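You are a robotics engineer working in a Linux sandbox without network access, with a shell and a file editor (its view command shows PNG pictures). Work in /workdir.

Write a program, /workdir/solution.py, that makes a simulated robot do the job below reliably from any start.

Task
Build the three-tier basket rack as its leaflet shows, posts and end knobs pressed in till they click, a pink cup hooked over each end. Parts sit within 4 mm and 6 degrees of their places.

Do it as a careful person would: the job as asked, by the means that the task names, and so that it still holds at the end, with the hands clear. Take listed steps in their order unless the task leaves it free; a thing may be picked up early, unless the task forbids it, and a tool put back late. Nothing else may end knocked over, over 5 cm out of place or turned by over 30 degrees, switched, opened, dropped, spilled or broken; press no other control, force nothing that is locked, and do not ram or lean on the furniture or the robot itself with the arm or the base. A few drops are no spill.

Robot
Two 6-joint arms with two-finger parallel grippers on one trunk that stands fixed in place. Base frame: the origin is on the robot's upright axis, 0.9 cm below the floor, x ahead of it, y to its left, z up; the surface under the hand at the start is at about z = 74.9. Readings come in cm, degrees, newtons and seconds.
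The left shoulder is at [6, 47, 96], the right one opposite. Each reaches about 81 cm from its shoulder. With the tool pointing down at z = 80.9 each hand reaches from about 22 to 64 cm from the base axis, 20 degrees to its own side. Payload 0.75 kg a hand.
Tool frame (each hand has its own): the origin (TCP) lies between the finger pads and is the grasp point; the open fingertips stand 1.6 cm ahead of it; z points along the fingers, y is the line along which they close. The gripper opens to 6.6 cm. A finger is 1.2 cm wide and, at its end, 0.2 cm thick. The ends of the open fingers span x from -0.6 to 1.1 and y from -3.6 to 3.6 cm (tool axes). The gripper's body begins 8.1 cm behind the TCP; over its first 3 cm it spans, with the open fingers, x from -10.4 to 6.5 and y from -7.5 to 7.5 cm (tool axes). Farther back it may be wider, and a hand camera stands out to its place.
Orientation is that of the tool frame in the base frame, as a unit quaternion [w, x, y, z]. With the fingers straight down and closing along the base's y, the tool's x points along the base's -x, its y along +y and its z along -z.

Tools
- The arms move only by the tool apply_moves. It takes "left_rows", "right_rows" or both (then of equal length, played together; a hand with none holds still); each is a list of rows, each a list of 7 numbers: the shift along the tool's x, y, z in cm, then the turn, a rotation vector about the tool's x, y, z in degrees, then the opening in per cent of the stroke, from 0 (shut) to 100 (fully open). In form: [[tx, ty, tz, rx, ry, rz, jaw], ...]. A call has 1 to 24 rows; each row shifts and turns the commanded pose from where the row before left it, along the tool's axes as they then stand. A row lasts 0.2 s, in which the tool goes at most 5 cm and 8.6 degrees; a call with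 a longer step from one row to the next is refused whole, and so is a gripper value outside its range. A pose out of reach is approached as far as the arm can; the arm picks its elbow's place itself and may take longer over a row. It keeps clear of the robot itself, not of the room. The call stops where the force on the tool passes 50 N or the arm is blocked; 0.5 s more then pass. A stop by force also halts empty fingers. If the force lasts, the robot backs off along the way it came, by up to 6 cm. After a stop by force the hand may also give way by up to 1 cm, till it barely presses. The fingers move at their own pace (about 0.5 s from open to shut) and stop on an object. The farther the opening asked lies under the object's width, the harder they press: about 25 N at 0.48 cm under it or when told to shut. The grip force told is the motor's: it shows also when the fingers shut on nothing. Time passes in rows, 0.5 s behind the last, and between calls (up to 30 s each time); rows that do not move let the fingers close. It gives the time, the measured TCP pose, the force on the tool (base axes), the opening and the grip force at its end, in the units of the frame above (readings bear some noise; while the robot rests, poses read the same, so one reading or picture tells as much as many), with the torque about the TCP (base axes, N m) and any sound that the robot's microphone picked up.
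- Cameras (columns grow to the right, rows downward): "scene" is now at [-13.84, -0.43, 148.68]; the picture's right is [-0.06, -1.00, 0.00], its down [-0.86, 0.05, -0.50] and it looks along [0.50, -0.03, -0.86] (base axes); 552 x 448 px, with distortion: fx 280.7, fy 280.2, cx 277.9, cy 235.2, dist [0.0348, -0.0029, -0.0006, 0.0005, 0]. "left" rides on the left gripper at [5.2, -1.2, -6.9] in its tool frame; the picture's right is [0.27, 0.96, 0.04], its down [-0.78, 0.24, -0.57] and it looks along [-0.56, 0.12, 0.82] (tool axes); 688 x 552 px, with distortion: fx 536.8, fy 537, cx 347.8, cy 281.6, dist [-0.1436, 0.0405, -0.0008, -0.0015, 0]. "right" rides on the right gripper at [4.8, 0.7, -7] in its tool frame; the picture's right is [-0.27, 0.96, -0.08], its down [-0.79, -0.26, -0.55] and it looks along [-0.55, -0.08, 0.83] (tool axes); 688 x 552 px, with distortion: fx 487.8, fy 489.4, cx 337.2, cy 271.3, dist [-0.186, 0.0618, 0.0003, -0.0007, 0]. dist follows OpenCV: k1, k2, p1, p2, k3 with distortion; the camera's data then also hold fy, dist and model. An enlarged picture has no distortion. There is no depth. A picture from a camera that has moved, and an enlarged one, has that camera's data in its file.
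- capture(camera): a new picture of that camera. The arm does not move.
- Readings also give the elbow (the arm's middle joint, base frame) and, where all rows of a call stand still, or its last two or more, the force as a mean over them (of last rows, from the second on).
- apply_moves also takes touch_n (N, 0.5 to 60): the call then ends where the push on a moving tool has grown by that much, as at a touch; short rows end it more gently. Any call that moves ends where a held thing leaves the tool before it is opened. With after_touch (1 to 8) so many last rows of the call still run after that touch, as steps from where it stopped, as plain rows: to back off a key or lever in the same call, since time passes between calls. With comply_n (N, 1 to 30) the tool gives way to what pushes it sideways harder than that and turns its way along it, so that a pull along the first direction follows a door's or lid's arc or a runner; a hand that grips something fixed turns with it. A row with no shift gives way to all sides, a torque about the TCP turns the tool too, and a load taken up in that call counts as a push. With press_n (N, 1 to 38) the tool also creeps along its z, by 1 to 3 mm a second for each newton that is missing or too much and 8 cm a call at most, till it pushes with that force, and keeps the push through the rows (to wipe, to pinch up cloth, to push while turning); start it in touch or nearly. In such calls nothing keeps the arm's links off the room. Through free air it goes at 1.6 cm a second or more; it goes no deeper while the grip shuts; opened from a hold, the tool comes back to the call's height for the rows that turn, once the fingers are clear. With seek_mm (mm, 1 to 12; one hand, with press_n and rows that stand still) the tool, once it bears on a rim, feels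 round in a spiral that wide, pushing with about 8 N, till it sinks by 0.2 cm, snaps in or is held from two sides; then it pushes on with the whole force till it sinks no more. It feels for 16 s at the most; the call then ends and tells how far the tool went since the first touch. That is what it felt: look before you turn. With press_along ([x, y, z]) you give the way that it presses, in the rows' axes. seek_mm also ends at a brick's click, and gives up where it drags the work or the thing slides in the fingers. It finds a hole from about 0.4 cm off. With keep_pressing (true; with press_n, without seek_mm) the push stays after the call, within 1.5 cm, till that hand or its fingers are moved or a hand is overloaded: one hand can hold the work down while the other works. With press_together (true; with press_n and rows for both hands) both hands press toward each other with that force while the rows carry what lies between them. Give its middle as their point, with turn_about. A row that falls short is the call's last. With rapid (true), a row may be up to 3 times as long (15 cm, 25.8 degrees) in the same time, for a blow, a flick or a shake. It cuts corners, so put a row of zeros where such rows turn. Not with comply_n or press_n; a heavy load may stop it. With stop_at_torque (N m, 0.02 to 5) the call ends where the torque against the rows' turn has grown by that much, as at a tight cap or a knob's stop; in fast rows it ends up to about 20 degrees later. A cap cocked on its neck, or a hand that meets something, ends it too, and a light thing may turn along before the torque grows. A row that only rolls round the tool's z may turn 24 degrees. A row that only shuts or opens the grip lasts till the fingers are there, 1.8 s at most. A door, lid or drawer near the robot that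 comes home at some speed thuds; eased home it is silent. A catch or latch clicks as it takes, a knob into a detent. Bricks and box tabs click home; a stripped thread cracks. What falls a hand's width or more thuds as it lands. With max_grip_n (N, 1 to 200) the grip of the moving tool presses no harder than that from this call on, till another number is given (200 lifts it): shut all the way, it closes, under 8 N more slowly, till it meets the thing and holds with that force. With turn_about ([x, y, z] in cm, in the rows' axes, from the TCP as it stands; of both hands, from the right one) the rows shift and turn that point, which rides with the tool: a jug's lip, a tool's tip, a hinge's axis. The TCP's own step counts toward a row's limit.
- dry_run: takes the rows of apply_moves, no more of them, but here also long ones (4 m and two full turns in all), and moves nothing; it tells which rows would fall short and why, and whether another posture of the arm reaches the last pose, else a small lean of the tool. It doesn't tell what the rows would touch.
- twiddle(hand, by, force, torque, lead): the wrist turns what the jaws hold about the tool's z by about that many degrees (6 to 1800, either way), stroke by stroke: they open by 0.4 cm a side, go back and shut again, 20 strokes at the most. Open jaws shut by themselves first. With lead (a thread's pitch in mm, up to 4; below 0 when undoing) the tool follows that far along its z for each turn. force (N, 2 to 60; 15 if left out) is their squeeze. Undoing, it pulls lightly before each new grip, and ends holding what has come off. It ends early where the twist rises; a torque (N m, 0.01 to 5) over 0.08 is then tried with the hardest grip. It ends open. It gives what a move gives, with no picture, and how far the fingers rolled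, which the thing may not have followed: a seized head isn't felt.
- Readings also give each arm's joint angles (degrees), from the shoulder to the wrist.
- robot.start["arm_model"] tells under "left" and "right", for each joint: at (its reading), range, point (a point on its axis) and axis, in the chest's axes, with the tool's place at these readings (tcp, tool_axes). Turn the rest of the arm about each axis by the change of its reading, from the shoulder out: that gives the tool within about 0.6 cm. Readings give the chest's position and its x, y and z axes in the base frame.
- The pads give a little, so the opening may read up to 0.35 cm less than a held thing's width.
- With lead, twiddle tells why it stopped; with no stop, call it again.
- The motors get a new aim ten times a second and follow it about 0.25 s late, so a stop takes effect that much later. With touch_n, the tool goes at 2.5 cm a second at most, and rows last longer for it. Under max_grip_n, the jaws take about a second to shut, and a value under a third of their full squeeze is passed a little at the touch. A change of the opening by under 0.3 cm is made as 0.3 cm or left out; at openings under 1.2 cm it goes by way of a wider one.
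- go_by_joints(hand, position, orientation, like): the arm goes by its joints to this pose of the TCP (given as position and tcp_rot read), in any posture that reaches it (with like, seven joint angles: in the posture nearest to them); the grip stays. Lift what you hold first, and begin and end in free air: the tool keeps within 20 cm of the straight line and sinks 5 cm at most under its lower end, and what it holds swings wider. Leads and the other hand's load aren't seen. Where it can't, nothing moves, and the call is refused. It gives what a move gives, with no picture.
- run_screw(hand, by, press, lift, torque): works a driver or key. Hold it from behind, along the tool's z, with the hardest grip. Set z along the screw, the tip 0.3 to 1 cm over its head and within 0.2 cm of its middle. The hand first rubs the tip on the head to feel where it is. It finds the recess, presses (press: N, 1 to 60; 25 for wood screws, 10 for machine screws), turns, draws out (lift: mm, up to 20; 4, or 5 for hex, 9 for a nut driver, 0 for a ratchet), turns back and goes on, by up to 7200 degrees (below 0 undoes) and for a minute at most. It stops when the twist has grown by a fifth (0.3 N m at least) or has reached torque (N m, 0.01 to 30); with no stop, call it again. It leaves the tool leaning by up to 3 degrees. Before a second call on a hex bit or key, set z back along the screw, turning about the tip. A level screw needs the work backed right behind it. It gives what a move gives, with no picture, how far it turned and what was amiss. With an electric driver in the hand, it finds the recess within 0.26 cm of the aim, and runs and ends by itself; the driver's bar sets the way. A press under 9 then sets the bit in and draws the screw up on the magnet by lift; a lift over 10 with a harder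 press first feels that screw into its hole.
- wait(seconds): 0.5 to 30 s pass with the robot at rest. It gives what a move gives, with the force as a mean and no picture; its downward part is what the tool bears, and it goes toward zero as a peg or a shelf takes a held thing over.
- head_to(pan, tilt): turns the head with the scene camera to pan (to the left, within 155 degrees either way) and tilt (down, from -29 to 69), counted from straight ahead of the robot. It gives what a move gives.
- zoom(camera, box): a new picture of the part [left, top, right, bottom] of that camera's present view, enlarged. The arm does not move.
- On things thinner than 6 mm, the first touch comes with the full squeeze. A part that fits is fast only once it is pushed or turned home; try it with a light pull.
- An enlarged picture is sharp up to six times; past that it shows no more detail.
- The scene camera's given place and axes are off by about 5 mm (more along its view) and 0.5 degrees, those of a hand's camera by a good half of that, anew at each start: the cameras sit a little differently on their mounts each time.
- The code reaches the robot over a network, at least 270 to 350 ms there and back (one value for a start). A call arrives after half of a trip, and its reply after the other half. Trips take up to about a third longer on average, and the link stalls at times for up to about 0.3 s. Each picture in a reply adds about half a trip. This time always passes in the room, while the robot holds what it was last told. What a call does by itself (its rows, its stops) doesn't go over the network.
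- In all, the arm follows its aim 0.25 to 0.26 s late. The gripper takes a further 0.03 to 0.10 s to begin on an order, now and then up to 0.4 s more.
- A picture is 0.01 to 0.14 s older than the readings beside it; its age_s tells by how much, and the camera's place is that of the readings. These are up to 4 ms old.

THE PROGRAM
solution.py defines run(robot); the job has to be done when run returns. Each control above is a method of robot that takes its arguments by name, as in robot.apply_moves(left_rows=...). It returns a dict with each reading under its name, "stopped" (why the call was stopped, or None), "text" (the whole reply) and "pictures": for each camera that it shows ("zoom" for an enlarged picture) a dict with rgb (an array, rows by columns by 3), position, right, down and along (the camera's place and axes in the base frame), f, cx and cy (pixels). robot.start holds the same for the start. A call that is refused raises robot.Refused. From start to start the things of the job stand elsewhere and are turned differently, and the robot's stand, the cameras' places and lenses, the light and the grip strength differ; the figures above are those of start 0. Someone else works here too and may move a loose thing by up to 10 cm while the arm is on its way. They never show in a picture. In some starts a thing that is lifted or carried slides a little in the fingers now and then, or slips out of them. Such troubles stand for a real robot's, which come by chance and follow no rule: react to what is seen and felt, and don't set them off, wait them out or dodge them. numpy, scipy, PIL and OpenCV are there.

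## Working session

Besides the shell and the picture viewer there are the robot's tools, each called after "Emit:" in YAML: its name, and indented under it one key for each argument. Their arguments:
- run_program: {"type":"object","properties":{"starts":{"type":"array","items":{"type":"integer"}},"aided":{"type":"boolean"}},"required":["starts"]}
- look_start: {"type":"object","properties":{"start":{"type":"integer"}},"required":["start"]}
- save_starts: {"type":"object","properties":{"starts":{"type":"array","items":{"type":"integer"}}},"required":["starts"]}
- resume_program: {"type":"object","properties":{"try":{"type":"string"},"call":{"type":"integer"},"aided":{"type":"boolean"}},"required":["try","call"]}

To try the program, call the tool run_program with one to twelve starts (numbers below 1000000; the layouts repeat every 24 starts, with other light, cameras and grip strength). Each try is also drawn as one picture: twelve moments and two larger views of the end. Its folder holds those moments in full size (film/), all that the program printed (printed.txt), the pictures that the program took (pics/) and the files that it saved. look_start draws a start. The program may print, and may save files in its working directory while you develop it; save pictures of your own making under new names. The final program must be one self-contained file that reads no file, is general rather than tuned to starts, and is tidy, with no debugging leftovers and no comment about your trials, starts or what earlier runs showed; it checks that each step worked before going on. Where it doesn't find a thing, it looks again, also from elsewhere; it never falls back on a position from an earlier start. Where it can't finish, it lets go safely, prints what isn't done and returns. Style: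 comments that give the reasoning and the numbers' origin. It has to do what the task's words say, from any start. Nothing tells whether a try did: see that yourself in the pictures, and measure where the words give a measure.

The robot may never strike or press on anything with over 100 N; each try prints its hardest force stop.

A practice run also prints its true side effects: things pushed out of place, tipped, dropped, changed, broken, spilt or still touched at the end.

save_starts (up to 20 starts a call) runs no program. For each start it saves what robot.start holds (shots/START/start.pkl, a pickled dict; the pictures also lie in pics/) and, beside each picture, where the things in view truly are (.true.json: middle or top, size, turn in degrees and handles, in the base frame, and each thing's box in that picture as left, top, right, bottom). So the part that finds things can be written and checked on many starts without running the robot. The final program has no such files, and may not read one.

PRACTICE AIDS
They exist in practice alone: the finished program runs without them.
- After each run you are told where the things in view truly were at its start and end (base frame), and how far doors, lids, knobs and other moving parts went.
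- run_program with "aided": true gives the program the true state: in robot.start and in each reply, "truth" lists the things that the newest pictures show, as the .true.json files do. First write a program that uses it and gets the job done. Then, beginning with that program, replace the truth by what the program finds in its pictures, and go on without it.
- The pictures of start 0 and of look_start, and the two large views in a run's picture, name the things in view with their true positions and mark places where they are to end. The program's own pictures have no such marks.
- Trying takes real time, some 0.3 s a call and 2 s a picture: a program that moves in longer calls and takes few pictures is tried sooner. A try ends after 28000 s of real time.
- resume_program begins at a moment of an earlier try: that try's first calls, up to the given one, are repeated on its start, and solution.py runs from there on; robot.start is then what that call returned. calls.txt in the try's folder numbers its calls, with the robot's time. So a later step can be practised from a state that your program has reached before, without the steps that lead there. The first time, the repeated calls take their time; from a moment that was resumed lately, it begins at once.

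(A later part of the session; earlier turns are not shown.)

Emit:
run_program:
  starts: [100,101,102,103,104,105,106,107,108,109,110,111]

```text
start 100: the program ran to its end; ended at 2203 s after 1095 calls; force stops 0; side effects: none; picture: runs/030_start100/film.png
truly, at the start (base frame, cm): purple rack basket middle [59.7, -6.9, 77.3], turned -91.0 degrees; green rack basket middle [68.1, -43.2, 76.9], turned 96.0 degrees; blue rack basket middle [68.4, 18.7, 76.9], turned -89.0 degrees; yellow divider middle [55.1, -27.1, 77.4], turned -93.0 degrees; yellow divider middle [52.9, -26.8, 77.4], turned -92.0 degrees; yellow divider middle [49.1, -26.7, 77.4], turned -92.0 degrees; yellow divider middle [46.8, -25.6, 77.4], turned -93.0 degrees; pink hanging cup middle [45.1, -39.6, 77.7], turned 178.0 degrees; pink hanging cup middle [53.1, -40.6, 77.7], turned -3.0 degrees; long white post middle [49.2, 16.5, 80.1], turned 156.0 degrees; short grey post middle [48.7, 21.9, 79.0], turned -111.0 degrees; white end knob middle [47.8, 6.2, 76.0], turned 87.0 degrees; long white post middle [55.1, 11.6, 80.1], turned -171.0 degrees; short grey post middle [53.7, 27.8, 79.0], turned -98.0 degrees; white end knob middle [46.6, -9.2, 76.8], turned 170.0 degrees; long white post middle [49.7, 11.1, 80.1], turned 162.0 degrees
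truly, at the end (base frame, cm): purple rack basket middle [29.7, 1.5, 76.4], turned -90.0 degrees; green rack basket middle [29.7, 1.4, 88.3], turned 90.0 degrees; blue rack basket middle [29.7, 1.4, 97.5], turned -90.0 degrees; yellow divider middle [29.8, 4.9, 77.1], turned 180.0 degrees; yellow divider middle [29.6, -2.0, 88.6], turned 180.0 degrees; yellow divider middle [29.7, 4.9, 88.6], turned 0.0 degrees; yellow divider middle [29.7, -1.9, 77.1], turned 180.0 degrees; pink hanging cup middle [29.5, -11.3, 96.9], turned 90.0 degrees; pink hanging cup middle [29.8, 14.2, 96.9], turned -90.0 degrees; long white post middle [22.5, 11.9, 82.5], turned 137.0 degrees; short grey post middle [22.3, -9.0, 92.9], turned 168.0 degrees; white end knob middle [37.1, 11.8, 99.9], turned 60.0 degrees; white end knob middle [22.3, -9.0, 99.9], turned -66.0 degrees; white end knob middle [36.9, -9.1, 99.9], turned -22.0 degrees; long white post middle [22.4, -9.0, 82.5], turned -77.0 degrees; short grey post middle [22.4, 11.9, 92.9], turned 30.0 degrees
Setback: the knob does not go into its seat
The rack is built.

start 101: the program ran to its end; ended at 2121 s after 1034 calls; force stops 0; side effects: none; picture: runs/030_start101/film.png
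truly, at the start (base frame, cm): purple rack basket middle [57.9, -3.4, 77.9], turned -95.0 degrees; green rack basket middle [65.3, 21.0, 77.5], turned -88.0 degrees; blue rack basket middle [73.6, -34.7, 77.5], turned 178.0 degrees; yellow divider middle [43.8, -23.9, 78.0], turned -88.0 degrees; yellow divider middle [47.4, -23.8, 78.0], turned 92.0 degrees; yellow divider middle [50.9, -23.7, 78.0], turned 92.0 degrees; yellow divider middle [54.5, -23.6, 78.0], turned -88.0 degrees; pink hanging cup middle [44.8, -38.6, 78.2], turned -165.0 degrees; pink hanging cup middle [54.8, -36.2, 78.2], turned 16.0 degrees; long white post middle [52.2, 17.8, 80.6], turned -166.0 degrees; short grey post middle [47.2, 35.1, 76.5], turned 94.0 degrees; white end knob middle [36.5, 15.0, 75.7], turned 66.0 degrees; long white post middle [47.1, 17.7, 80.6], turned -80.0 degrees; short grey post middle [47.2, 12.5, 79.5], turned 59.0 degrees; white end knob middle [44.9, -5.8, 77.4], turned 48.0 degrees; long white post middle [47.0, 22.8, 80.6], turned 92.0 degrees
truly, at the end (base frame, cm): purple rack basket middle [29.3, 2.5, 76.9], turned -88.0 degrees; green rack basket middle [29.3, 2.4, 88.2], turned -88.0 degrees; blue rack basket middle [29.3, 2.5, 96.9], turned -89.0 degrees; yellow divider middle [29.3, -0.7, 77.6], turned -178.0 degrees; yellow divider middle [29.2, 5.7, 88.5], turned -178.0 degrees; yellow divider middle [29.4, -0.8, 88.5], turned 2.0 degrees; yellow divider middle [29.2, 5.7, 77.6], turned -178.0 degrees; pink hanging cup middle [29.0, 14.6, 96.4], turned -89.0 degrees; pink hanging cup middle [29.6, -9.6, 96.4], turned 91.0 degrees; white end knob middle [36.0, 12.5, 99.2], turned 109.0 degrees; long white post middle [22.1, 12.2, 82.8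], turned -95.0 degrees; white end knob middle [22.6, -7.6, 99.2], turned 111.0 degrees; long white post middle [22.6, -7.6, 82.8], turned 43.0 degrees; short grey post middle [22.6, -7.6, 92.6], turned 15.0 degrees; white end knob middle [22.1, 12.2, 99.2], turned -22.0 degrees; short grey post middle [22.1, 12.1, 92.6], turned 81.0 degrees
Setback: the short post does not sit in its place
The rack is built.

start 102: the program did not end by itself; ended at 1480 s after 681 calls; force stops 0; side effects: the hand isn't clear of rack short3; picture: runs/030_start102/film.png
truly, at the start (base frame, cm): purple rack basket middle [53.6, 4.1, 77.3], turned -87.0 degrees; green rack basket middle [70.1, -21.2, 76.9], turned -115.0 degrees; blue rack basket middle [57.7, 31.4, 76.9], turned -82.0 degrees; yellow divider middle [41.6, -19.1, 77.4], turned -84.0 degrees; yellow divider middle [45.0, -18.8, 77.4], turned -85.0 degrees; yellow divider middle [49.9, -18.2, 77.4], turned 96.0 degrees; yellow divider middle [52.0, -18.1, 77.4], turned 96.0 degrees; pink hanging cup middle [45.1, -31.9, 77.7], turned -175.0 degrees; pink hanging cup middle [53.9, -31.9, 77.7], turned 173.0 degrees; long white post middle [42.5, 19.4, 79.9], turned 136.0 degrees; short grey post middle [46.8, 25.0, 78.9], turned 107.0 degrees; white end knob middle [31.7, 20.0, 75.2], turned 63.0 degrees; long white post middle [41.1, 29.3, 79.9], turned 78.0 degrees; short grey post middle [41.8, 24.3, 78.9], turned -154.0 degrees; white end knob middle [41.3, -1.7, 76.8], turned 109.0 degrees; long white post middle [40.4, 34.3, 79.9], turned 172.0 degrees
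truly, at the end (base frame, cm): purple rack basket middle [27.4, 0.8, 76.3], turned -88.0 degrees; green rack basket middle [27.4, 0.8, 87.4], turned -88.0 degrees; blue rack basket middle [57.7, 31.4, 76.9], turned -82.0 degrees; yellow divider middle [27.3, 4.0, 77.0], turned 2.0 degrees; yellow divider middle [27.3, 4.1, 87.7], turned 2.0 degrees; yellow divider middle [27.5, -2.4, 77.0], turned 2.0 degrees; yellow divider middle [27.5, -2.4, 87.7], turned 2.0 degrees; pink hanging cup middle [45.1, -31.9, 77.7], turned -175.0 degrees; pink hanging cup middle [53.9, -31.9, 77.7], turned 173.0 degrees; short grey post middle [46.6, 25.1, 78.9], turned 108.0 degrees; white end knob middle [24.0, 32.4, 75.2], turned 56.0 degrees; long white post middle [33.8, 10.8, 82.1], turned 73.0 degrees; short grey post middle [33.8, 10.8, 91.7], turned -178.0 degrees; white end knob middle [33.0, -29.5, 75.7], turned -131.0 degrees; long white post middle [20.2, 10.3, 82.1], turned -169.0 degrees; short grey post middle [20.2, 10.2, 91.7], turned 111.0 degrees
Setback: the purple is not where it was thought to be

start 103: the program ran to its end; ended at 1996 s after 1004 calls; force stops 0; side effects: none; picture: runs/030_start103/film.png
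truly, at the start (base frame, cm): purple rack basket middle [52.2, -2.8, 77.5], turned -81.0 degrees; green rack basket middle [67.9, -33.1, 77.1], turned 109.0 degrees; blue rack basket middle [60.4, 22.6, 77.1], turned -89.0 degrees; yellow divider middle [40.5, -25.9, 77.6], turned 94.0 degrees; yellow divider middle [43.9, -25.7, 77.6], turned 94.0 degrees; yellow divider middle [48.3, -24.0, 77.6], turned 93.0 degrees; yellow divider middle [50.7, -25.2, 77.6], turned 94.0 degrees; pink hanging cup middle [40.6, -37.9, 77.8], turned -108.0 degrees; pink hanging cup middle [50.1, -39.0, 77.8], turned 42.0 degrees; long white post middle [40.7, 24.1, 80.0], turned -100.0 degrees; short grey post middle [41.9, 14.4, 79.0], turned 93.0 degrees; white end knob middle [27.0, 14.0, 75.4], turned 150.0 degrees; long white post middle [41.3, 19.3, 80.0], turned -83.0 degrees; short grey post middle [46.2, 19.9, 79.0], turned 10.0 degrees; white end knob middle [40.5, -8.0, 77.0], turned -6.0 degrees; long white post middle [46.8, 15.0, 80.0], turned -62.0 degrees
truly, at the end (base frame, cm): purple rack basket middle [26.7, 0.9, 76.5], turned -86.0 degrees; green rack basket middle [26.7, 0.9, 87.3], turned -86.0 degrees; blue rack basket middle [26.6, 0.9, 95.6], turned -86.0 degrees; yellow divider middle [26.5, 4.0, 77.2], turned -176.0 degrees; yellow divider middle [26.4, 4.0, 87.6], turned -176.0 degrees; yellow divider middle [26.9, -2.2, 77.2], turned 4.0 degrees; yellow divider middle [26.8, -2.2, 87.6], turned 4.0 degrees; pink hanging cup middle [25.8, 12.4, 95.1], turned -86.0 degrees; pink hanging cup middle [27.3, -10.6, 95.1], turned 94.0 degrees; short grey post middle [19.4, 9.9, 91.5], turned 49.0 degrees; white end knob middle [32.6, 10.7, 97.8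], turned 144.0 degrees; long white post middle [19.4, 9.9, 82.1], turned -38.0 degrees; white end knob middle [20.7, -9.0, 97.8], turned 96.0 degrees; short grey post middle [20.7, -9.0, 91.5], turned 137.0 degrees; white end knob middle [33.9, -8.1, 97.8], turned -45.0 degrees; long white post middle [20.7, -8.9, 82.1], turned -164.0 degrees
Setback: the blue is not where it was thought to be
The rack is built.

start 104: the program ran to its end; ended at 1915 s after 958 calls; force stops 0; side effects: none; picture: runs/030_start104/film.png
truly, at the start (base frame, cm): purple rack basket middle [54.1, 5.0, 76.5], turned -85.0 degrees; green rack basket middle [59.6, 30.9, 76.1], turned 98.0 degrees; blue rack basket middle [74.8, -22.8, 76.0], turned -156.0 degrees; yellow divider middle [42.4, -19.1, 76.6], turned -84.0 degrees; yellow divider middle [45.8, -18.8, 76.6], turned 96.0 degrees; yellow divider middle [48.2, -19.1, 76.6], turned 98.0 degrees; yellow divider middle [52.8, -18.1, 76.6], turned 96.0 degrees; pink hanging cup middle [45.7, -31.6, 76.8], turned -172.0 degrees; pink hanging cup middle [53.9, -30.8, 76.8], turned 150.0 degrees; long white post middle [44.0, 31.8, 79.1], turned 164.0 degrees; short grey post middle [37.2, 33.8, 78.0], turned 140.0 degrees; white end knob middle [37.2, 11.5, 75.3], turned 124.0 degrees; long white post middle [41.6, 36.2, 79.1], turned -35.0 degrees; short grey post middle [46.4, 27.3, 78.0], turned 97.0 degrees; white end knob middle [42.1, -1.3, 76.0], turned 18.0 degrees; long white post middle [41.9, 24.9, 79.1], turned -55.0 degrees
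truly, at the end (base frame, cm): purple rack basket middle [27.8, 0.9, 75.5], turned -87.0 degrees; green rack basket middle [27.8, 0.9, 86.6], turned 92.0 degrees; blue rack basket middle [27.8, 1.0, 95.1], turned -88.0 degrees; yellow divider middle [27.6, 4.1, 76.2], turned -177.0 degrees; yellow divider middle [27.6, 4.1, 86.9], turned -178.0 degrees; yellow divider middle [27.9, -2.3, 76.2], turned 3.0 degrees; yellow divider middle [27.9, -2.2, 86.9], turned 3.0 degrees; pink hanging cup middle [27.2, 12.8, 94.6], turned -88.0 degrees; pink hanging cup middle [28.2, -10.8, 94.6], turned 92.0 degrees; long white post middle [20.6, 10.3, 81.2], turned 170.0 degrees; short grey post middle [20.6, 10.3, 90.8], turned 95.0 degrees; white end knob middle [34.1, 10.9, 97.3], turned 50.0 degrees; white end knob middle [35.0, -8.4, 97.3], turned -79.0 degrees; long white post middle [21.5, -9.1, 81.2], turned -109.0 degrees; white end knob middle [21.4, -9.0, 97.3], turned 78.0 degrees; short grey post middle [21.4, -9.0, 90.8], turned 52.0 degrees
The rack is built.

start 105: the program ran to its end; ended at 1928 s after 967 calls; force stops 0; side effects: none; picture: runs/030_start105/film.png
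truly, at the start (base frame, cm): purple rack basket middle [53.7, -2.8, 76.9], turned -91.0 degrees; green rack basket middle [64.9, -40.5, 76.5], turned -85.0 degrees; blue rack basket middle [63.0, 22.3, 76.5], turned 86.0 degrees; yellow divider middle [46.9, -17.7, 77.0], turned -21.0 degrees; yellow divider middle [44.5, -19.6, 77.0], turned -19.0 degrees; yellow divider middle [44.2, -24.9, 77.0], turned -21.0 degrees; yellow divider middle [42.9, -28.4, 77.0], turned 159.0 degrees; pink hanging cup middle [39.5, -37.8, 77.3], turned -174.0 degrees; pink hanging cup middle [47.8, -37.4, 77.3], turned 8.0 degrees; long white post middle [40.8, 16.4, 79.7], turned 94.0 degrees; short grey post middle [46.2, 15.1, 78.6], turned -93.0 degrees; white end knob middle [40.6, -10.5, 76.4], turned 8.0 degrees; long white post middle [42.1, 21.7, 79.7], turned -144.0 degrees; short grey post middle [47.5, 20.5, 78.6], turned -103.0 degrees; white end knob middle [40.7, -5.2, 76.4], turned 139.0 degrees; long white post middle [48.7, 25.8, 79.7], turned -73.0 degrees
truly, at the end (base frame, cm): purple rack basket middle [27.6, 1.3, 75.9], turned -91.0 degrees; green rack basket middle [27.5, 1.3, 88.0], turned -91.0 degrees; blue rack basket middle [27.5, 1.3, 97.3], turned 89.0 degrees; yellow divider middle [27.6, 4.8, 76.6], turned -1.0 degrees; yellow divider middle [27.5, -2.2, 76.6], turned -1.0 degrees; yellow divider middle [27.6, 4.8, 88.3], turned 179.0 degrees; yellow divider middle [27.5, -2.1, 88.3], turned 179.0 degrees; pink hanging cup middle [27.3, -11.6, 96.7], turned 89.0 degrees; pink hanging cup middle [27.7, 14.2, 96.7], turned -91.0 degrees; long white post middle [20.3, 12.0, 82.1], turned 138.0 degrees; short grey post middle [20.0, -9.1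, 92.6], turned -106.0 degrees; white end knob middle [19.9, -9.2, 99.7], turned 126.0 degrees; white end knob middle [34.7, -9.4, 99.7], turned 130.0 degrees; white end knob middle [20.2, 12.0, 99.7], turned -5.0 degrees; long white post middle [20.0, -9.1, 82.1], turned 132.0 degrees; short grey post middle [20.3, 12.0, 92.6], turned -71.0 degrees
The rack is built.

start 106: the program ran to its end; ended at 2336 s after 1089 calls; force stops 0; side effects: none; picture: runs/030_start106/film.png
truly, at the start (base frame, cm): purple rack basket middle [53.9, -0.3, 77.6], turned -86.0 degrees; green rack basket middle [70.4, -26.3, 77.2], turned 7.0 degrees; blue rack basket middle [59.7, 26.1, 77.2], turned 97.0 degrees; yellow divider middle [53.2, -20.3, 77.7], turned -87.0 degrees; yellow divider middle [49.5, -20.5, 77.7], turned -87.0 degrees; yellow divider middle [47.2, -20.8, 77.7], turned -92.0 degrees; yellow divider middle [42.1, -20.9, 77.7], turned 93.0 degrees; pink hanging cup middle [44.4, -34.5, 78.0], turned -176.0 degrees; pink hanging cup middle [52.1, -34.4, 78.0], turned 173.0 degrees; long white post middle [42.3, 14.8, 80.4], turned 0.0 degrees; short grey post middle [41.1, 37.6, 76.2], turned -146.0 degrees; white end knob middle [33.6, 8.0, 76.0], turned -179.0 degrees; long white post middle [46.6, 31.2, 80.4], turned -4.0 degrees; short grey post middle [41.9, 20.2, 79.2], turned -178.0 degrees; white end knob middle [41.6, -4.3, 77.1], turned -80.0 degrees; long white post middle [41.6, 25.5, 80.4], turned -81.0 degrees
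truly, at the end (base frame, cm): purple rack basket middle [28.1, 0.0, 76.7], turned -87.0 degrees; green rack basket middle [28.1, -0.1, 88.4], turned 92.0 degrees; blue rack basket middle [28.1, 0.0, 97.4], turned 92.0 degrees; yellow divider middle [28.3, -3.4, 77.4], turned 3.0 degrees; yellow divider middle [28.2, -3.5, 88.7], turned -177.0 degrees; yellow divider middle [28.0, 3.4, 77.4], turned -177.0 degrees; yellow divider middle [27.9, 3.3, 88.7], turned 3.0 degrees; pink hanging cup middle [27.5, 12.5, 96.9], turned -88.0 degrees; pink hanging cup middle [28.7, -12.6, 96.9], turned 92.0 degrees; long white post middle [20.5, 9.9, 82.7], turned 64.0 degrees; short grey post middle [20.5, 9.9, 92.9], turned -151.0 degrees; white end knob middle [34.8, 10.5, 99.8], turned -90.0 degrees; short grey post middle [21.4, -10.6, 92.9], turned -175.0 degrees; white end knob middle [21.3, -10.6, 99.8], turned -144.0 degrees; long white post middle [21.4, -10.6, 82.7], turned -152.0 degrees; white end knob middle [35.7, -10.0, 99.8], turned -62.0 degrees
Setback: the fingers missed the knob
Setback: the knob is not seen in the fingers
Setback: the knob is not where it was thought to be
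The rack is built.

start 107: the program ran to its end; ended at 2132 s after 1002 calls; force stops 0; side effects: none; picture: runs/030_start107/film.png
truly, at the start (base frame, cm): purple rack basket middle [52.5, -5.7, 77.9], turned -91.0 degrees; green rack basket middle [58.8, 17.6, 77.5], turned 82.0 degrees; blue rack basket middle [66.9, -33.7, 77.5], turned 170.0 degrees; yellow divider middle [39.2, -27.4, 78.0], turned -88.0 degrees; yellow divider middle [44.0, -25.8, 78.0], turned 88.0 degrees; yellow divider middle [46.1, -27.2, 78.0], turned 92.0 degrees; yellow divider middle [49.5, -27.1, 78.0], turned 92.0 degrees; pink hanging cup middle [40.8, -39.3, 78.2], turned 176.0 degrees; pink hanging cup middle [49.2, -41.9, 78.2], turned 20.0 degrees; long white post middle [45.4, 9.5, 80.5], turned -36.0 degrees; short grey post middle [40.5, 10.5, 79.4], turned 137.0 degrees; white end knob middle [34.1, 1.5, 75.8], turned -163.0 degrees; long white post middle [41.5, 15.3, 80.5], turned -90.0 degrees; short grey post middle [46.3, 14.4, 79.4], turned 83.0 degrees; white end knob middle [39.7, -11.5, 77.4], turned 83.0 degrees; long white post middle [42.4, 20.2, 80.5], turned 131.0 degrees
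truly, at the end (base frame, cm): purple rack basket middle [27.0, 1.9, 77.0], turned -90.0 degrees; green rack basket middle [27.0, 1.8, 87.8], turned 90.0 degrees; blue rack basket middle [27.0, 1.9, 96.2], turned -90.0 degrees; yellow divider middle [26.9, 5.0, 77.6], turned 0.0 degrees; yellow divider middle [27.0, -1.2, 77.6], turned 0.0 degrees; yellow divider middle [26.9, 5.0, 88.1], turned -180.0 degrees; yellow divider middle [27.0, -1.3, 88.1], turned 0.0 degrees; pink hanging cup middle [27.0, 13.5, 95.7], turned -90.0 degrees; pink hanging cup middle [27.1, -9.7, 95.7], turned 90.0 degrees; long white post middle [20.4, -7.7, 82.6], turned -65.0 degrees; short grey post middle [20.3, 11.3, 92.0], turned -110.0 degrees; white end knob middle [33.6, 11.4, 98.4], turned 163.0 degrees; white end knob middle [20.4, -7.6, 98.4], turned -151.0 degrees; white end knob middle [33.7, -7.6, 98.4], turned -96.0 degrees; long white post middle [20.3, 11.4, 82.6], turned 102.0 degrees; short grey post middle [20.4, -7.7, 92.0], turned -135.0 degrees
Setback: the knob is not where it was thought to be
The rack is built.

start 108: the program ran to its end; ended at 2150 s after 1053 calls; force stops 0; side effects: none; picture: runs/030_start108/film.png
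truly, at the start (base frame, cm): purple rack basket middle [56.3, -1.1, 77.6], turned -85.0 degrees; green rack basket middle [59.7, 27.8, 77.2], turned 100.0 degrees; blue rack basket middle [72.1, -31.7, 77.2], turned 70.0 degrees; yellow divider middle [47.4, -27.6, 77.7], turned -178.0 degrees; yellow divider middle [47.3, -23.9, 77.7], turned -178.0 degrees; yellow divider middle [47.1, -20.2, 77.7], turned 2.0 degrees; yellow divider middle [47.0, -16.4, 77.7], turned 2.0 degrees; pink hanging cup middle [46.0, -37.6, 78.0], turned -171.0 degrees; pink hanging cup middle [55.9, -35.5, 78.0], turned -174.0 degrees; long white post middle [46.5, 31.8, 80.4], turned 175.0 degrees; short grey post middle [41.5, 15.5, 79.3], turned 8.0 degrees; white end knob middle [33.9, 12.9, 75.4], turned -44.0 degrees; long white post middle [41.3, 20.9, 80.4], turned -144.0 degrees; short grey post middle [41.2, 26.3, 79.3], turned 67.0 degrees; white end knob middle [43.1, 0.3, 77.1], turned 112.0 degrees; long white post middle [41.1, 31.7, 80.4], turned -135.0 degrees
truly, at the end (base frame, cm): purple rack basket middle [28.4, 0.6, 76.6], turned -86.0 degrees; green rack basket middle [28.4, 0.6, 88.5], turned 94.0 degrees; blue rack basket middle [28.5, 0.6, 97.6], turned 94.0 degrees; yellow divider middle [28.6, -2.8, 77.4], turned -176.0 degrees; yellow divider middle [28.2, 4.0, 77.4], turned 4.0 degrees; yellow divider middle [28.2, 4.0, 88.8], turned 4.0 degrees; yellow divider middle [28.6, -2.9, 88.8], turned 4.0 degrees; pink hanging cup middle [29.3, -12.1, 97.1], turned 94.0 degrees; pink hanging cup middle [27.5, 13.3, 97.1], turned -86.0 degrees; short grey post middle [21.9, -10.2, 93.1], turned 22.0 degrees; white end knob middle [35.0, 11.4, 100.0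], turned -142.0 degrees; long white post middle [21.8, -10.2, 82.8], turned -176.0 degrees; white end knob middle [20.5, 10.5, 100.0], turned -170.0 degrees; long white post middle [20.5, 10.5, 82.8], turned -135.0 degrees; white end knob middle [21.9, -10.2, 100.0], turned 166.0 degrees; short grey post middle [20.5, 10.5, 93.1], turned -11.0 degrees
The rack is built.

start 109: the program ran to its end; ended at 2095 s after 1002 calls; force stops 0; side effects: none; picture: runs/030_start109/film.png
truly, at the start (base frame, cm): purple rack basket middle [53.3, -12.3, 78.0], turned -76.0 degrees; green rack basket middle [61.0, 15.4, 77.6], turned 91.0 degrees; blue rack basket middle [64.5, -42.9, 77.6], turned -92.0 degrees; yellow divider middle [39.3, -33.6, 78.1], turned 90.0 degrees; yellow divider middle [42.6, -33.6, 78.1], turned 90.0 degrees; yellow divider middle [46.0, -33.6, 78.1], turned 90.0 degrees; yellow divider middle [49.3, -33.6, 78.1], turned 90.0 degrees; pink hanging cup middle [40.0, -49.7, 78.3], turned -166.0 degrees; pink hanging cup middle [46.7, -47.8, 78.3], turned -177.0 degrees; long white post middle [48.6, 12.1, 80.5], turned 49.0 degrees; short grey post middle [49.4, 7.4, 79.5], turned 69.0 degrees; white end knob middle [30.8, 1.8, 75.9], turned -98.0 degrees; long white post middle [43.9, 11.3, 80.5], turned 162.0 degrees; short grey post middle [44.7, 6.6, 79.5], turned -3.0 degrees; white end knob middle [41.1, -14.8, 77.5], turned -131.0 degrees; long white post middle [43.1, 16.1, 80.5], turned -124.0 degrees
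truly, at the end (base frame, cm): purple rack basket middle [27.1, 1.8, 77.0], turned 90.0 degrees; green rack basket middle [27.1, 1.9, 87.6], turned 90.0 degrees; blue rack basket middle [27.1, 1.8, 95.7], turned -90.0 degrees; yellow divider middle [27.1, -1.2, 77.7], turned 0.0 degrees; yellow divider middle [27.1, 4.9, 77.7], turned -180.0 degrees; yellow divider middle [27.1, 5.0, 87.9], turned -180.0 degrees; yellow divider middle [27.1, -1.2, 87.9], turned 0.0 degrees; pink hanging cup middle [27.0, 13.2, 95.2], turned -90.0 degrees; pink hanging cup middle [27.1, -9.5, 95.2], turned 90.0 degrees; white end knob middle [33.5, 11.1, 97.9], turned 86.0 degrees; white end knob middle [20.6, -7.4, 97.9], turned -62.0 degrees; long white post middle [20.6, -7.5, 82.5], turned -155.0 degrees; short grey post middle [20.6, -7.4, 91.7], turned 143.0 degrees; white end knob middle [33.6, -7.4, 97.9], turned -76.0 degrees; long white post middle [20.6, 11.1, 82.5], turned -57.0 degrees; short grey post middle [20.5, 11.1, 91.7], turned -157.0 degrees
The rack is built.

start 110: the program ran to its end; ended at 2209 s after 1016 calls; force stops 0; side effects: none; picture: runs/030_start110/film.png
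truly, at the start (base frame, cm): purple rack basket middle [54.7, 1.7, 77.6], turned -83.0 degrees; green rack basket middle [58.7, 29.2, 77.2], turned 95.0 degrees; blue rack basket middle [64.9, -25.2, 77.2], turned 95.0 degrees; yellow divider middle [41.1, -21.8, 77.7], turned 104.0 degrees; yellow divider middle [44.7, -21.0, 77.7], turned 104.0 degrees; yellow divider middle [48.3, -20.1, 77.7], turned -76.0 degrees; yellow divider middle [51.9, -19.2, 77.7], turned 104.0 degrees; pink hanging cup middle [44.8, -37.0, 78.0], turned -7.0 degrees; pink hanging cup middle [52.1, -34.7, 78.0], turned -178.0 degrees; long white post middle [45.3, 26.9, 80.4], turned 42.0 degrees; short grey post middle [47.3, 16.4, 79.3], turned -176.0 degrees; white end knob middle [36.2, 9.9, 76.4], turned 101.0 degrees; long white post middle [41.1, 20.6, 80.4], turned 42.0 degrees; short grey post middle [46.3, 21.6, 79.3], turned 99.0 degrees; white end knob middle [40.6, -3.8, 77.1], turned 116.0 degrees; long white post middle [44.3, 32.1, 80.4], turned 21.0 degrees
truly, at the end (base frame, cm): purple rack basket middle [26.9, -4.7, 76.6], turned -86.0 degrees; green rack basket middle [26.9, -4.8, 88.4], turned 94.0 degrees; blue rack basket middle [26.9, -4.8, 97.4], turned 94.0 degrees; yellow divider middle [27.2, -8.1, 77.4], turned 4.0 degrees; yellow divider middle [26.7, -1.3, 77.4], turned 4.0 degrees; yellow divider middle [26.6, -1.4, 88.7], turned -176.0 degrees; yellow divider middle [27.2, -8.1, 88.7], turned 4.0 degrees; pink hanging cup middle [25.9, 7.7, 96.9], turned -86.0 degrees; pink hanging cup middle [27.8, -17.3, 96.9], turned 94.0 degrees; short grey post middle [18.9, 4.9, 92.9], turned 143.0 degrees; white end knob middle [33.3, 6.0, 99.8],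 turned -170.0 degrees; short grey post middle [20.5, -15.6, 92.9], turned 175.0 degrees; white end knob middle [20.5, -15.6, 99.8], turned -126.0 degrees; long white post middle [20.5, -15.5, 82.7], turned 172.0 degrees; white end knob middle [34.8, -14.5, 99.8], turned -58.0 degrees; long white post middle [19.0, 5.0, 82.7], turned -156.0 degrees
The rack is built.

start 111: the program ran to its end; ended at 1948 s after 973 calls; force stops 0; side effects: none; picture: runs/030_start111/film.png
truly, at the start (base frame, cm): purple rack basket middle [56.0, -6.8, 78.1], turned -106.0 degrees; green rack basket middle [63.3, 19.9, 77.7], turned 99.0 degrees; blue rack basket middle [73.4, -38.3, 77.6], turned 176.0 degrees; yellow divider middle [42.3, -25.3, 78.2], turned -90.0 degrees; yellow divider middle [47.2, -25.3, 78.2], turned 91.0 degrees; yellow divider middle [49.0, -25.3, 78.2], turned 90.0 degrees; yellow divider middle [50.9, -25.7, 78.2], turned 88.0 degrees; pink hanging cup middle [44.6, -38.4, 78.4], turned -26.0 degrees; pink hanging cup middle [52.6, -39.2, 78.4], turned -9.0 degrees; long white post middle [45.3, 13.8, 80.6], turned -90.0 degrees; short grey post middle [50.1, 13.9, 79.6], turned -144.0 degrees; white end knob middle [37.0, 12.0, 76.5], turned 168.0 degrees; long white post middle [50.0, 28.3, 80.6], turned -95.0 degrees; short grey post middle [45.2, 23.5, 79.6], turned 93.0 degrees; white end knob middle [42.7, -7.6, 77.6], turned -129.0 degrees; long white post middle [50.0, 18.7, 80.6], turned -19.0 degrees
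truly, at the end (base frame, cm): purple rack basket middle [28.7, 1.8, 77.1], turned -90.0 degrees; green rack basket middle [28.6, 1.8, 87.7], turned 90.0 degrees; blue rack basket middle [28.6, 1.7, 95.9], turned -90.0 degrees; yellow divider middle [28.6, 4.9, 88.0], turned 0.0 degrees; yellow divider middle [28.6, 4.9, 77.8], turned -180.0 degrees; yellow divider middle [28.6, -1.2, 88.0], turned 0.0 degrees; yellow divider middle [28.6, -1.3, 77.8], turned 0.0 degrees; pink hanging cup middle [28.6, -9.6, 95.4], turned 90.0 degrees; pink hanging cup middle [28.5, 13.1, 95.4], turned -90.0 degrees; long white post middle [22.2, -7.5, 82.6], turned -133.0 degrees; white end knob middle [35.1, 11.0, 98.0], turned 43.0 degrees; white end knob middle [22.2, -7.6, 98.0], turned -33.0 degrees; short grey post middle [22.2, -7.5, 91.8], turned -128.0 degrees; white end knob middle [35.1, -7.5, 98.0], turned -111.0 degrees; long white post middle [22.1, 11.0, 82.6], turned 117.0 degrees; short grey post middle [22.1, 11.0, 91.8], turned -141.0 degrees
Setback: the knob is not where it was thought to be
The rack is built.
```

```bash
cd /workdir; ls -la runs/030_start102 | head -20; cat runs/030_start102/printed.txt; tail -25 runs/030_start102/calls.txt | cut -c1-220; ls -la --time-style=full-iso runs/030_start102/pics | tail -8; ls -la --time-style=full-iso runs/030_*/printed.txt
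```

```text
total 1152
drwxr-xr-x  4 agent agent   4096 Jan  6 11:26 .
drwxr-xr-x 61 agent agent   4096 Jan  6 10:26 ..
-rw-r--r--  1 agent agent  15454 Jan  1  1970 calls.txt
drwxr-xr-x  2 agent agent   4096 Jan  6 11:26 film
-rw-r--r--  1 agent agent 987652 Jan  1  1970 film.png
drwxr-xr-x  2 agent agent  20480 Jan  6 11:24 pics
-rw-r--r--  1 agent agent     54 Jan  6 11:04 printed.txt
-rw-r--r--  1 agent agent 131575 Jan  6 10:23 solution.py
Setback: the purple is not where it was thought to be
657 1437.9 s apply_moves
658 1439.2 s apply_moves
659 1440.5 s apply_moves
660 1441.7 s apply_moves
661 1443.0 s apply_moves
662 1444.2 s apply_moves
663 1445.9 s apply_moves
664 1448.3 s apply_moves
665 1450.2 s apply_moves
666 1450.5 s capture
667 1451.1 s zoom
668 1454.5 s apply_moves
669 1456.2 s apply_moves
670 1457.4 s apply_moves
671 1458.7 s apply_moves
672 1460.1 s apply_moves
673 1461.4 s apply_moves
674 1462.6 s apply_moves
675 1463.9 s apply_moves
676 1465.2 s apply_moves
677 1466.4 s apply_moves
678 1468.1 s apply_moves
679 1469.9 s apply_moves
680 1477.7 s apply_moves
681 1479.5 s apply_moves
-rw-r--r-- 1 agent agent    274 1970-01-01 00:00:00.000000000 +0000 703_left.json
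-rw-r--r-- 1 agent agent 477404 1970-01-01 00:00:00.000000000 +0000 703_left.png
-rw-r--r-- 1 agent agent    195 1970-01-01 00:00:00.000000000 +0000 704_zoom.json
-rw-r--r-- 1 agent agent 276702 1970-01-01 00:00:00.000000000 +0000 704_zoom.png
-rw-r--r-- 1 agent agent    273 1970-01-01 00:00:00.000000000 +0000 716_left.json
-rw-r--r-- 1 agent agent 495073 1970-01-01 00:00:00.000000000 +0000 716_left.png
-rw-r--r-- 1 agent agent    195 1970-01-01 00:00:00.000000000 +0000 717_zoom.json
-rw-r--r-- 1 agent agent 275114 1970-01-01 00:00:00.000000000 +0000 717_zoom.png
-rw-r--r-- 1 agent agent  63 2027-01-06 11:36:20.483479926 +0000 runs/030_start100/printed.txt
-rw-r--r-- 1 agent agent  69 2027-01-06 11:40:27.079488939 +0000 runs/030_start101/printed.txt
-rw-r--r-- 1 agent agent  54 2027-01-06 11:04:07.699409284 +0000 runs/030_start102/printed.txt
-rw-r--r-- 1 agent agent  71 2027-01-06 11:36:21.975479980 +0000 runs/030_start103/printed.txt
-rw-r--r-- 1 agent agent  19 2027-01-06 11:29:16.531464431 +0000 runs/030_start104/printed.txt
-rw-r--r-- 1 agent agent  19 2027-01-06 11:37:38.123482764 +0000 runs/030_start105/printed.txt
-rw-r--r-- 1 agent agent 153 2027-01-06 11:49:40.651509171 +0000 runs/030_start106/printed.txt
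-rw-r--r-- 1 agent agent  71 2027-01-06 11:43:45.035496174 +0000 runs/030_start107/printed.txt
-rw-r--r-- 1 agent agent  19 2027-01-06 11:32:34.427471664 +0000 runs/030_start108/printed.txt
-rw-r--r-- 1 agent agent  19 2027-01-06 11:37:51.963483269 +0000 runs/030_start109/printed.txt
-rw-r--r-- 1 agent agent  19 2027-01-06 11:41:29.095491205 +0000 runs/030_start110/printed.txt
-rw-r--r-- 1 agent agent  71 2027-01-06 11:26:21.143458021 +0000 runs/030_start111/printed.txt
```

View /workdir/runs/030_start102/film.png

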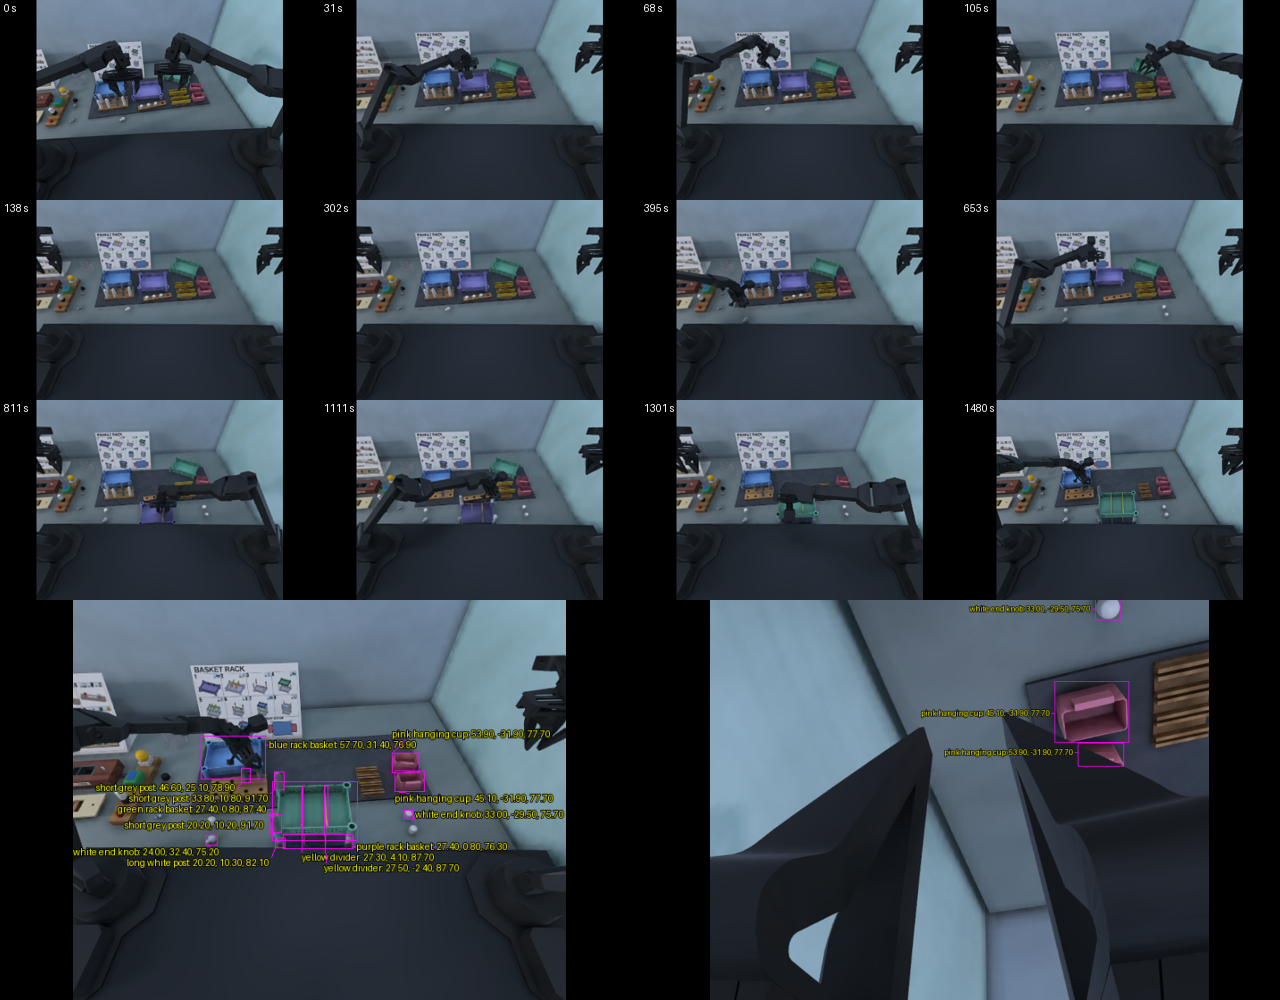

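```bash
cd /workdir && sed -n 110,373p src/30_vision.py; grep -n "cache" src/*.py
```

```text
        self.f = np.array([data["f"], data.get("fy", data["f"])])
        self.c = np.array([data["cx"], data["cy"]])
        self.dist = np.array(data.get("dist", np.zeros(5)), float)
        self.grain = max(0.5, 1.5 * float(np.median(abs(raw - self.rgb))))
        self.grey = grey  # the bare table's colour in this camera
        self.robot = None  # the robot's parts, where they were when it was taken
        self.stains, self._slopes = {}, {}

    def detached(self):
        """Takes the picture off its camera, so that it keeps its pose when the arm moves on."""
        T, self.parent = self.world, None
        self.expect(T)
        return self

    def hsv(self):
        """Hue, strength and light, with the table's grey as white, which undoes the colour cast."""
        return cv2.split(cv2.cvtColor(self.rgb / np.float32(self.grey), cv2.COLOR_RGB2HSV))

    def project(self, local):
        """Pixels of points in the camera's axes, by OpenCV's lens model."""
        x = local[..., :2] / np.maximum(local[..., 2:], 0.3)
        u, v = x[..., :1], x[..., 1:]
        r2 = np.minimum(u * u + v * v, 1.6)
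        k1, k2, p1, p2, _ = self.dist
        skew = np.concatenate([2 * p1 * u * v + p2 * (r2 + 2 * u * u), p1 * (r2 + 2 * v * v) + 2 * p2 * u * v], -1)
        return (x * (1 + k1 * r2 + k2 * r2 * r2) + skew) * self.f + self.c

    def pixels(self, points):
        return self.project(put(inv(self.world), points))

    def rays(self, uv):
        K = np.array([[self.f[0], 0, self.c[0]], [0, self.f[1], self.c[1]], [0, 0, 1]])
        x = cv2.undistortPoints(np.array(uv, float).reshape(-1, 1, 2), K, self.dist).reshape(-1, 2)
        return unit(np.c_[x, np.ones(len(x))]) @ self.world[:3, :3].T

    def at_height(self, uv, z):
        rays, eye = self.rays(uv), self.world[:3, 3]
        return eye + rays * (z - eye[2]) / rays[:, 2:]

    def shows(self, uv, border=4):
        return ((uv > border) & (uv < self.size - 1 - border)).all(axis=-1)

    def colours(self, uv):
        uv = np.asarray(uv, np.float32)
        grid = uv.reshape(len(uv), -1, 2)
        return cv2.remap(self.rgb, grid, None, cv2.INTER_LINEAR,
                         borderMode=cv2.BORDER_REPLICATE).reshape(*uv.shape[:-1], 3)

    def per_cm(self, point):
        return self.f[0] / max(put(inv(self.world), point)[2], 5.0)

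    def slopes(self, tint):
        """Edge directions at half size, all clear edges counting alike.

        With a tint they point to where that colour fades. Without, either side
        may be the brighter one, so the angle is doubled.
        """
        key = None if tint is None else tuple(tint)
        if key not in self._slopes:
            image = cv2.GaussianBlur(self.rgb if tint is None else self.rgb @ tint, (0, 0), 1.1)
            gx, gy = (cv2.Sobel(image, cv2.CV_32F, *d) / 8 for d in ((1, 0), (0, 1)))
            floor = 0.5 + 0.4 * self.grain
            if tint is None:
                field = np.dstack([(gx * gx - gy * gy).sum(2), 2 * (gx * gy).sum(2)])
                field /= ((gx * gx + gy * gy).sum(2) + 3 * floor ** 2)[..., None]
            else:
                field = -np.dstack([gx, gy]) / (np.hypot(gx, gy) + floor)[..., None]
            self._slopes[key] = np.ascontiguousarray(cv2.GaussianBlur(field, (0, 0), 0.8)[::2, ::2])
        return self._slopes[key]


class Sight:
    """The edges of one thing as one picture should show them."""

    def __init__(self, picture, thing, screens=()):
        self.picture, self.thing = picture, thing
        self.screens = [other for other in screens if other is not thing]
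        self.support, self.count = 0.0, 0

    @property
    def tolerance(self):
        """The miss in pixels that still counts as a match; the shapes are good to about 0.4 mm."""
        return float(np.clip(0.04 * self.picture.per_cm(self.thing.middle), 1.3, 2.0))

    def draw(self, T=None, border=4):
        picture = self.picture
        T = self.thing.world if T is None else T
        eye = picture.world[:3, 3]
        points, along, outward = self.thing.shape.edges(put(inv(T), eye))
        M = inv(picture.world) @ T
        uv = picture.project(put(M, points))
        keep = picture.shows(uv, border) & (put(M, points)[:, 2] > 4)
        if self.thing.sunk:
            keep &= ~self.thing.shape.buried(points)
        ray = unit(put(T, self.thing.shape.middle) - eye)
        pieces = [piece for other in self.screens
                  if norm(np.cross(ray, other.middle - eye)) < other.shape.radius + 1.5 * self.thing.shape.radius
                  for piece in other.pieces]
        # The line of sight ends 3 mm short, so that a thing is not hidden by what it merely touches.
        world = put(T, points[keep])
        keep[keep] = ~hidden(pieces, eye, world + 0.3 * unit(eye - world), 0.06)
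        self.points, self.uv = points[keep], uv[keep]
        tangent = unit(picture.project(put(M, self.points + 0.01 * along[keep])) - self.uv)
        self.normal = np.c_[tangent[:, 1], -tangent[:, 0]]
        out = picture.project(put(M, self.points + 0.01 * outward[keep])) - self.uv
        self.normal[(out * self.normal).sum(1) < 0] *= -1
        return len(self.points)

    def scores(self, reach, field):
        """How well the drawn edges match at each shift (in steps of 2 pixels) up to reach.

        field holds the picture's slopes and, as a third layer or not at all, where it has the thing's colour.
        """
        r = int(reach / 2) + 1
        cells, inner = (np.round((self.uv - k * self.normal) / 2).astype(int) for k in (0, 2))
        low, high = cells.min(0) - 2, cells.max(0) + 3
        n = self.normal
        if self.thing.shape.tint is None:
            n = np.c_[n[:, 0] ** 2 - n[:, 1] ** 2, 2 * n[:, 0] * n[:, 1]]
        template = np.zeros((*(high - low)[::-1], field.shape[2]), np.float32)
        np.add.at(template[..., :2], tuple((cells - low).T[::-1]), n)
        np.add.at(template[..., 2:], tuple((inner - low).T[::-1]), 0.6)
        window = cv2.warpAffine(field, np.c_[np.eye(2), r - low], tuple(int(v) for v in high - low + 2 * r),
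                                flags=cv2.INTER_NEAREST)
        _, score, _, at = cv2.minMaxLoc(cv2.matchTemplate(window, template, cv2.TM_CCORR))
        return score / (len(cells) + 10), 2.0 * (np.array(at) - r)

    def slide(self, reach_cm, poses=(None,)):
        """Finds the thing roughly: the best of the poses, slid about in the picture."""
        reach = reach_cm * self.picture.per_cm(self.thing.middle)
        best = (0.0, None, None)
        for T in poses:
            if self.draw(T, border=-reach / 2) < 12:
                continue
            score, shift = self.scores(reach, self.picture.slopes(self.thing.shape.tint))
            if score > best[0]:
                best = (score, T, shift)
        score, T, shift = best
        if shift is None:
            self.points = self.points[:0]
        else:
            self.draw(T, border=-reach / 2)
            self.found, self.weight = self.uv + shift, np.ones(len(self.uv))
        return score, T

    def snap(self, reach):
        """Finds each edge sample's edge within reach pixels along its normal."""
        if not self.draw():
            return
        steps = np.arange(-reach - 1, reach + 1.01, 0.5)
        line = self.uv[:, None] + steps[None, :, None] * self.normal[:, None]
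        side = 1.5 * self.normal[:, None, ::-1] * [1, -1]
        colours = sum(self.picture.colours(line + k * side) for k in (-1, 0, 1)) / 3
        fall = colours[:, :-2] - colours[:, 2:]
        tint = self.thing.shape.tint
        fall = norm(fall, axis=2) / 1.4 if tint is None else fall @ tint
        before, here, after, steps = fall[:, :-2], fall[:, 1:-1], fall[:, 2:], steps[2:-2]
        least = 0.6 + 0.6 * self.picture.grain
        peaks = np.where((here >= before) & (here > after) & (here > least), here, 0.0)
        # The root keeps a strong edge nearby from outbidding the thing's own, weaker one.
        pick = np.arange(len(peaks)), (np.sqrt(peaks) * np.exp(-0.5 * (steps / reach) ** 2)).argmax(1)
        bend = np.minimum(before[pick] - 2 * here[pick] + after[pick], -1e-6)
        offset = steps[pick[1]] + 0.25 * np.clip((before[pick] - after[pick]) / bend, -1, 1)
        self.found = self.uv + offset[:, None] * self.normal
        self.weight = np.minimum(peaks[pick] / (3 * least), 1.0)

    def misses(self):
        """Each sample's miss in pixels, its place in the world and the miss's gradient there."""
        world = put(self.thing.world, self.points)
        uv = self.picture.pixels(world[None] + np.vstack([np.zeros(3), 0.01 * np.eye(3)])[:, None])
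        miss = ((uv - self.found) * self.normal).sum(2)
        return miss[0], world, (miss[1:] - miss[0]).T / 0.01


def unknowns(sights):
    found = dict.fromkeys(frame.unknown for s in sights for frame in s.thing.chain() + s.picture.chain())
    return [unknown for unknown in found if unknown.info is not None]


def adjust(sights, tolerance, rounds=3):
    """Robust Gauss-Newton steps on all that is uncertain behind the sights."""
    slots, size = {}, 0
    for unknown in unknowns(sights):
        slots[unknown] = slice(size, size + len(unknown.info))
        size += len(unknown.info)
    for _ in range(rounds if size else 0):
        A, b = np.zeros((size, size)), np.zeros(size)
        for unknown, slot in slots.items():
            A[slot, slot] = unknown.info
            b[slot] = unknown.info @ unknown.lack()
        for sight in sights:
            if not len(sight.points):
                continue
            miss, world, slope = sight.misses()
            J = np.zeros((len(miss), size))
            for sign, chain in ((1, sight.thing.chain()), (-1, sight.picture.chain())):
                for frame in chain:
                    if frame.unknown in slots:
                        W = frame.world
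                        moment = np.radians(np.cross(world - W[:3, 3], slope))
                        own = np.c_[slope @ W[:3, :3], moment @ W[:3, :3]]
                        J[:, slots[frame.unknown]] += sign * own @ frame.effects
            weight = sight.weight / (1 + (miss / tolerance) ** 2) ** 2 / EDGE_SIGMA ** 2
            A += J.T @ (J * weight[:, None])
            b -= J.T @ (miss * weight)
        cov = np.linalg.inv(A)
        step = cov @ b
        for unknown, slot in slots.items():
            unknown.move(step[slot])
            unknown.cov = cov[slot, slot]


def refine(sights, reaches=(7, 4, 2.5, 2.5)):
    """Fits the sights' frames, and notes the share of each sight's edges that was found."""
    for reach in reaches:
        for sight in sights:
            sight.snap(reach)
        adjust(sights, 0.6 * reach)
    for sight in sights:
        sight.count = len(sight.points)
        if sight.count:
            # Without a tint any edge counts, and grain alone makes faint ones: these count less.
            worth = sight.weight if sight.thing.shape.tint is None else np.minimum(2 * sight.weight, 1)
            sight.support = float(np.mean(worth * (abs(sight.misses()[0]) < sight.tolerance)))


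def support(sights):
    return sum(s.support * s.count for s in sights) / (sum(s.count for s in sights) + 5)


def locate(sights, reach_cm, tries=10, enough=0.88):
    """Fits from several first guesses, drawn from the frames' spreads, and keeps the best.

    One fit alone can settle a little way along a wall, where most edges still match.
    """
    frames = unknowns(sights)
    first = [frame.T.copy() for frame in frames]
    expected = sum(sight.draw() for sight in sights)
    fullest = sorted(sights, key=lambda sight: len(sight.points))[-1:]
    dice = np.random.default_rng(1)
    best = (-np.inf, first)
    for attempt in range(tries):
        for frame, T in zip(frames, first):
            scatter = np.linalg.cholesky(np.linalg.inv(frame.info)) @ dice.normal(size=6)
            frame.T = T @ nudge(scatter * (attempt > 2))
        if attempt:
            # A sight that shows little may slide to the wrong place, so every other guess does without those.
            leading = sights if attempt % 2 else fullest
            for sight in leading:
                sight.slide(reach_cm)
            adjust(leading, 200.0)
        refine(sights, (12, 8, 5, 3) if attempt else (6, 4, 3))
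        share = support(sights) * min(1, sum(sight.count for sight in sights) / (0.8 * expected + 1))
        strain = sum(gap(f.prior, f.T) @ f.info @ gap(f.prior, f.T) for f in frames)
        if share - 0.002 * strain > best[0]:
            best = (share - 0.002 * strain, [frame.T.copy() for frame in frames])
        if best[0] > enough:
            break
    for frame, T in zip(frames, best[1]):
        frame.T = T
    refine(sights, (3, 2.5))


src/10_geometry.py:177:@functools.lru_cache(maxsize=100)
src/20_shapes.py:45:    @functools.cached_property
src/20_shapes.py:49:    @functools.cached_property
src/30_vision.py:124:    @functools.cached_property
```

```bash
cd /workdir && sed 's/^print(rss()); G/import tracemalloc,gc,atexit,ctypes\ntracemalloc.start(1)\ndef rep():\n    print([x>>20 for x in tracemalloc.get_traced_memory()]); gc.collect(); print([x>>20 for x in tracemalloc.get_traced_memory()],rss())\n    for s in tracemalloc.take_snapshot().statistics("lineno")[:8]: print(s)\n    ctypes.CDLL(None).malloc_trim(0); print(rss())\nprint(rss()); G/; s/rss()); raise SystemExit/rss()); rep(); raise SystemExit/' exp/mem.py > /tmp/mem2.py; timeout 550 python3 /tmp/mem2.py solution.py 028_start62 100
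```

```text
[43, 92]
40 [83, 151]; 80 [177, 297]; 
end/diverged at 101 apply_moves apply_moves [179, 297]
[41, 173]
[41, 173] [177, 297]
sol:604: size=21.2 MiB, count=72, average=302 KiB
sol:586: size=11.5 MiB, count=7, average=1686 KiB
/tmp/mem2.py:12: size=2952 KiB, count=17, average=174 KiB
sol:120: size=1943 KiB, count=18, average=108 KiB
sol:87: size=292 KiB, count=920, average=325 B
sol:1579: size=207 KiB, count=64, average=3307 B
[92, 297]
```

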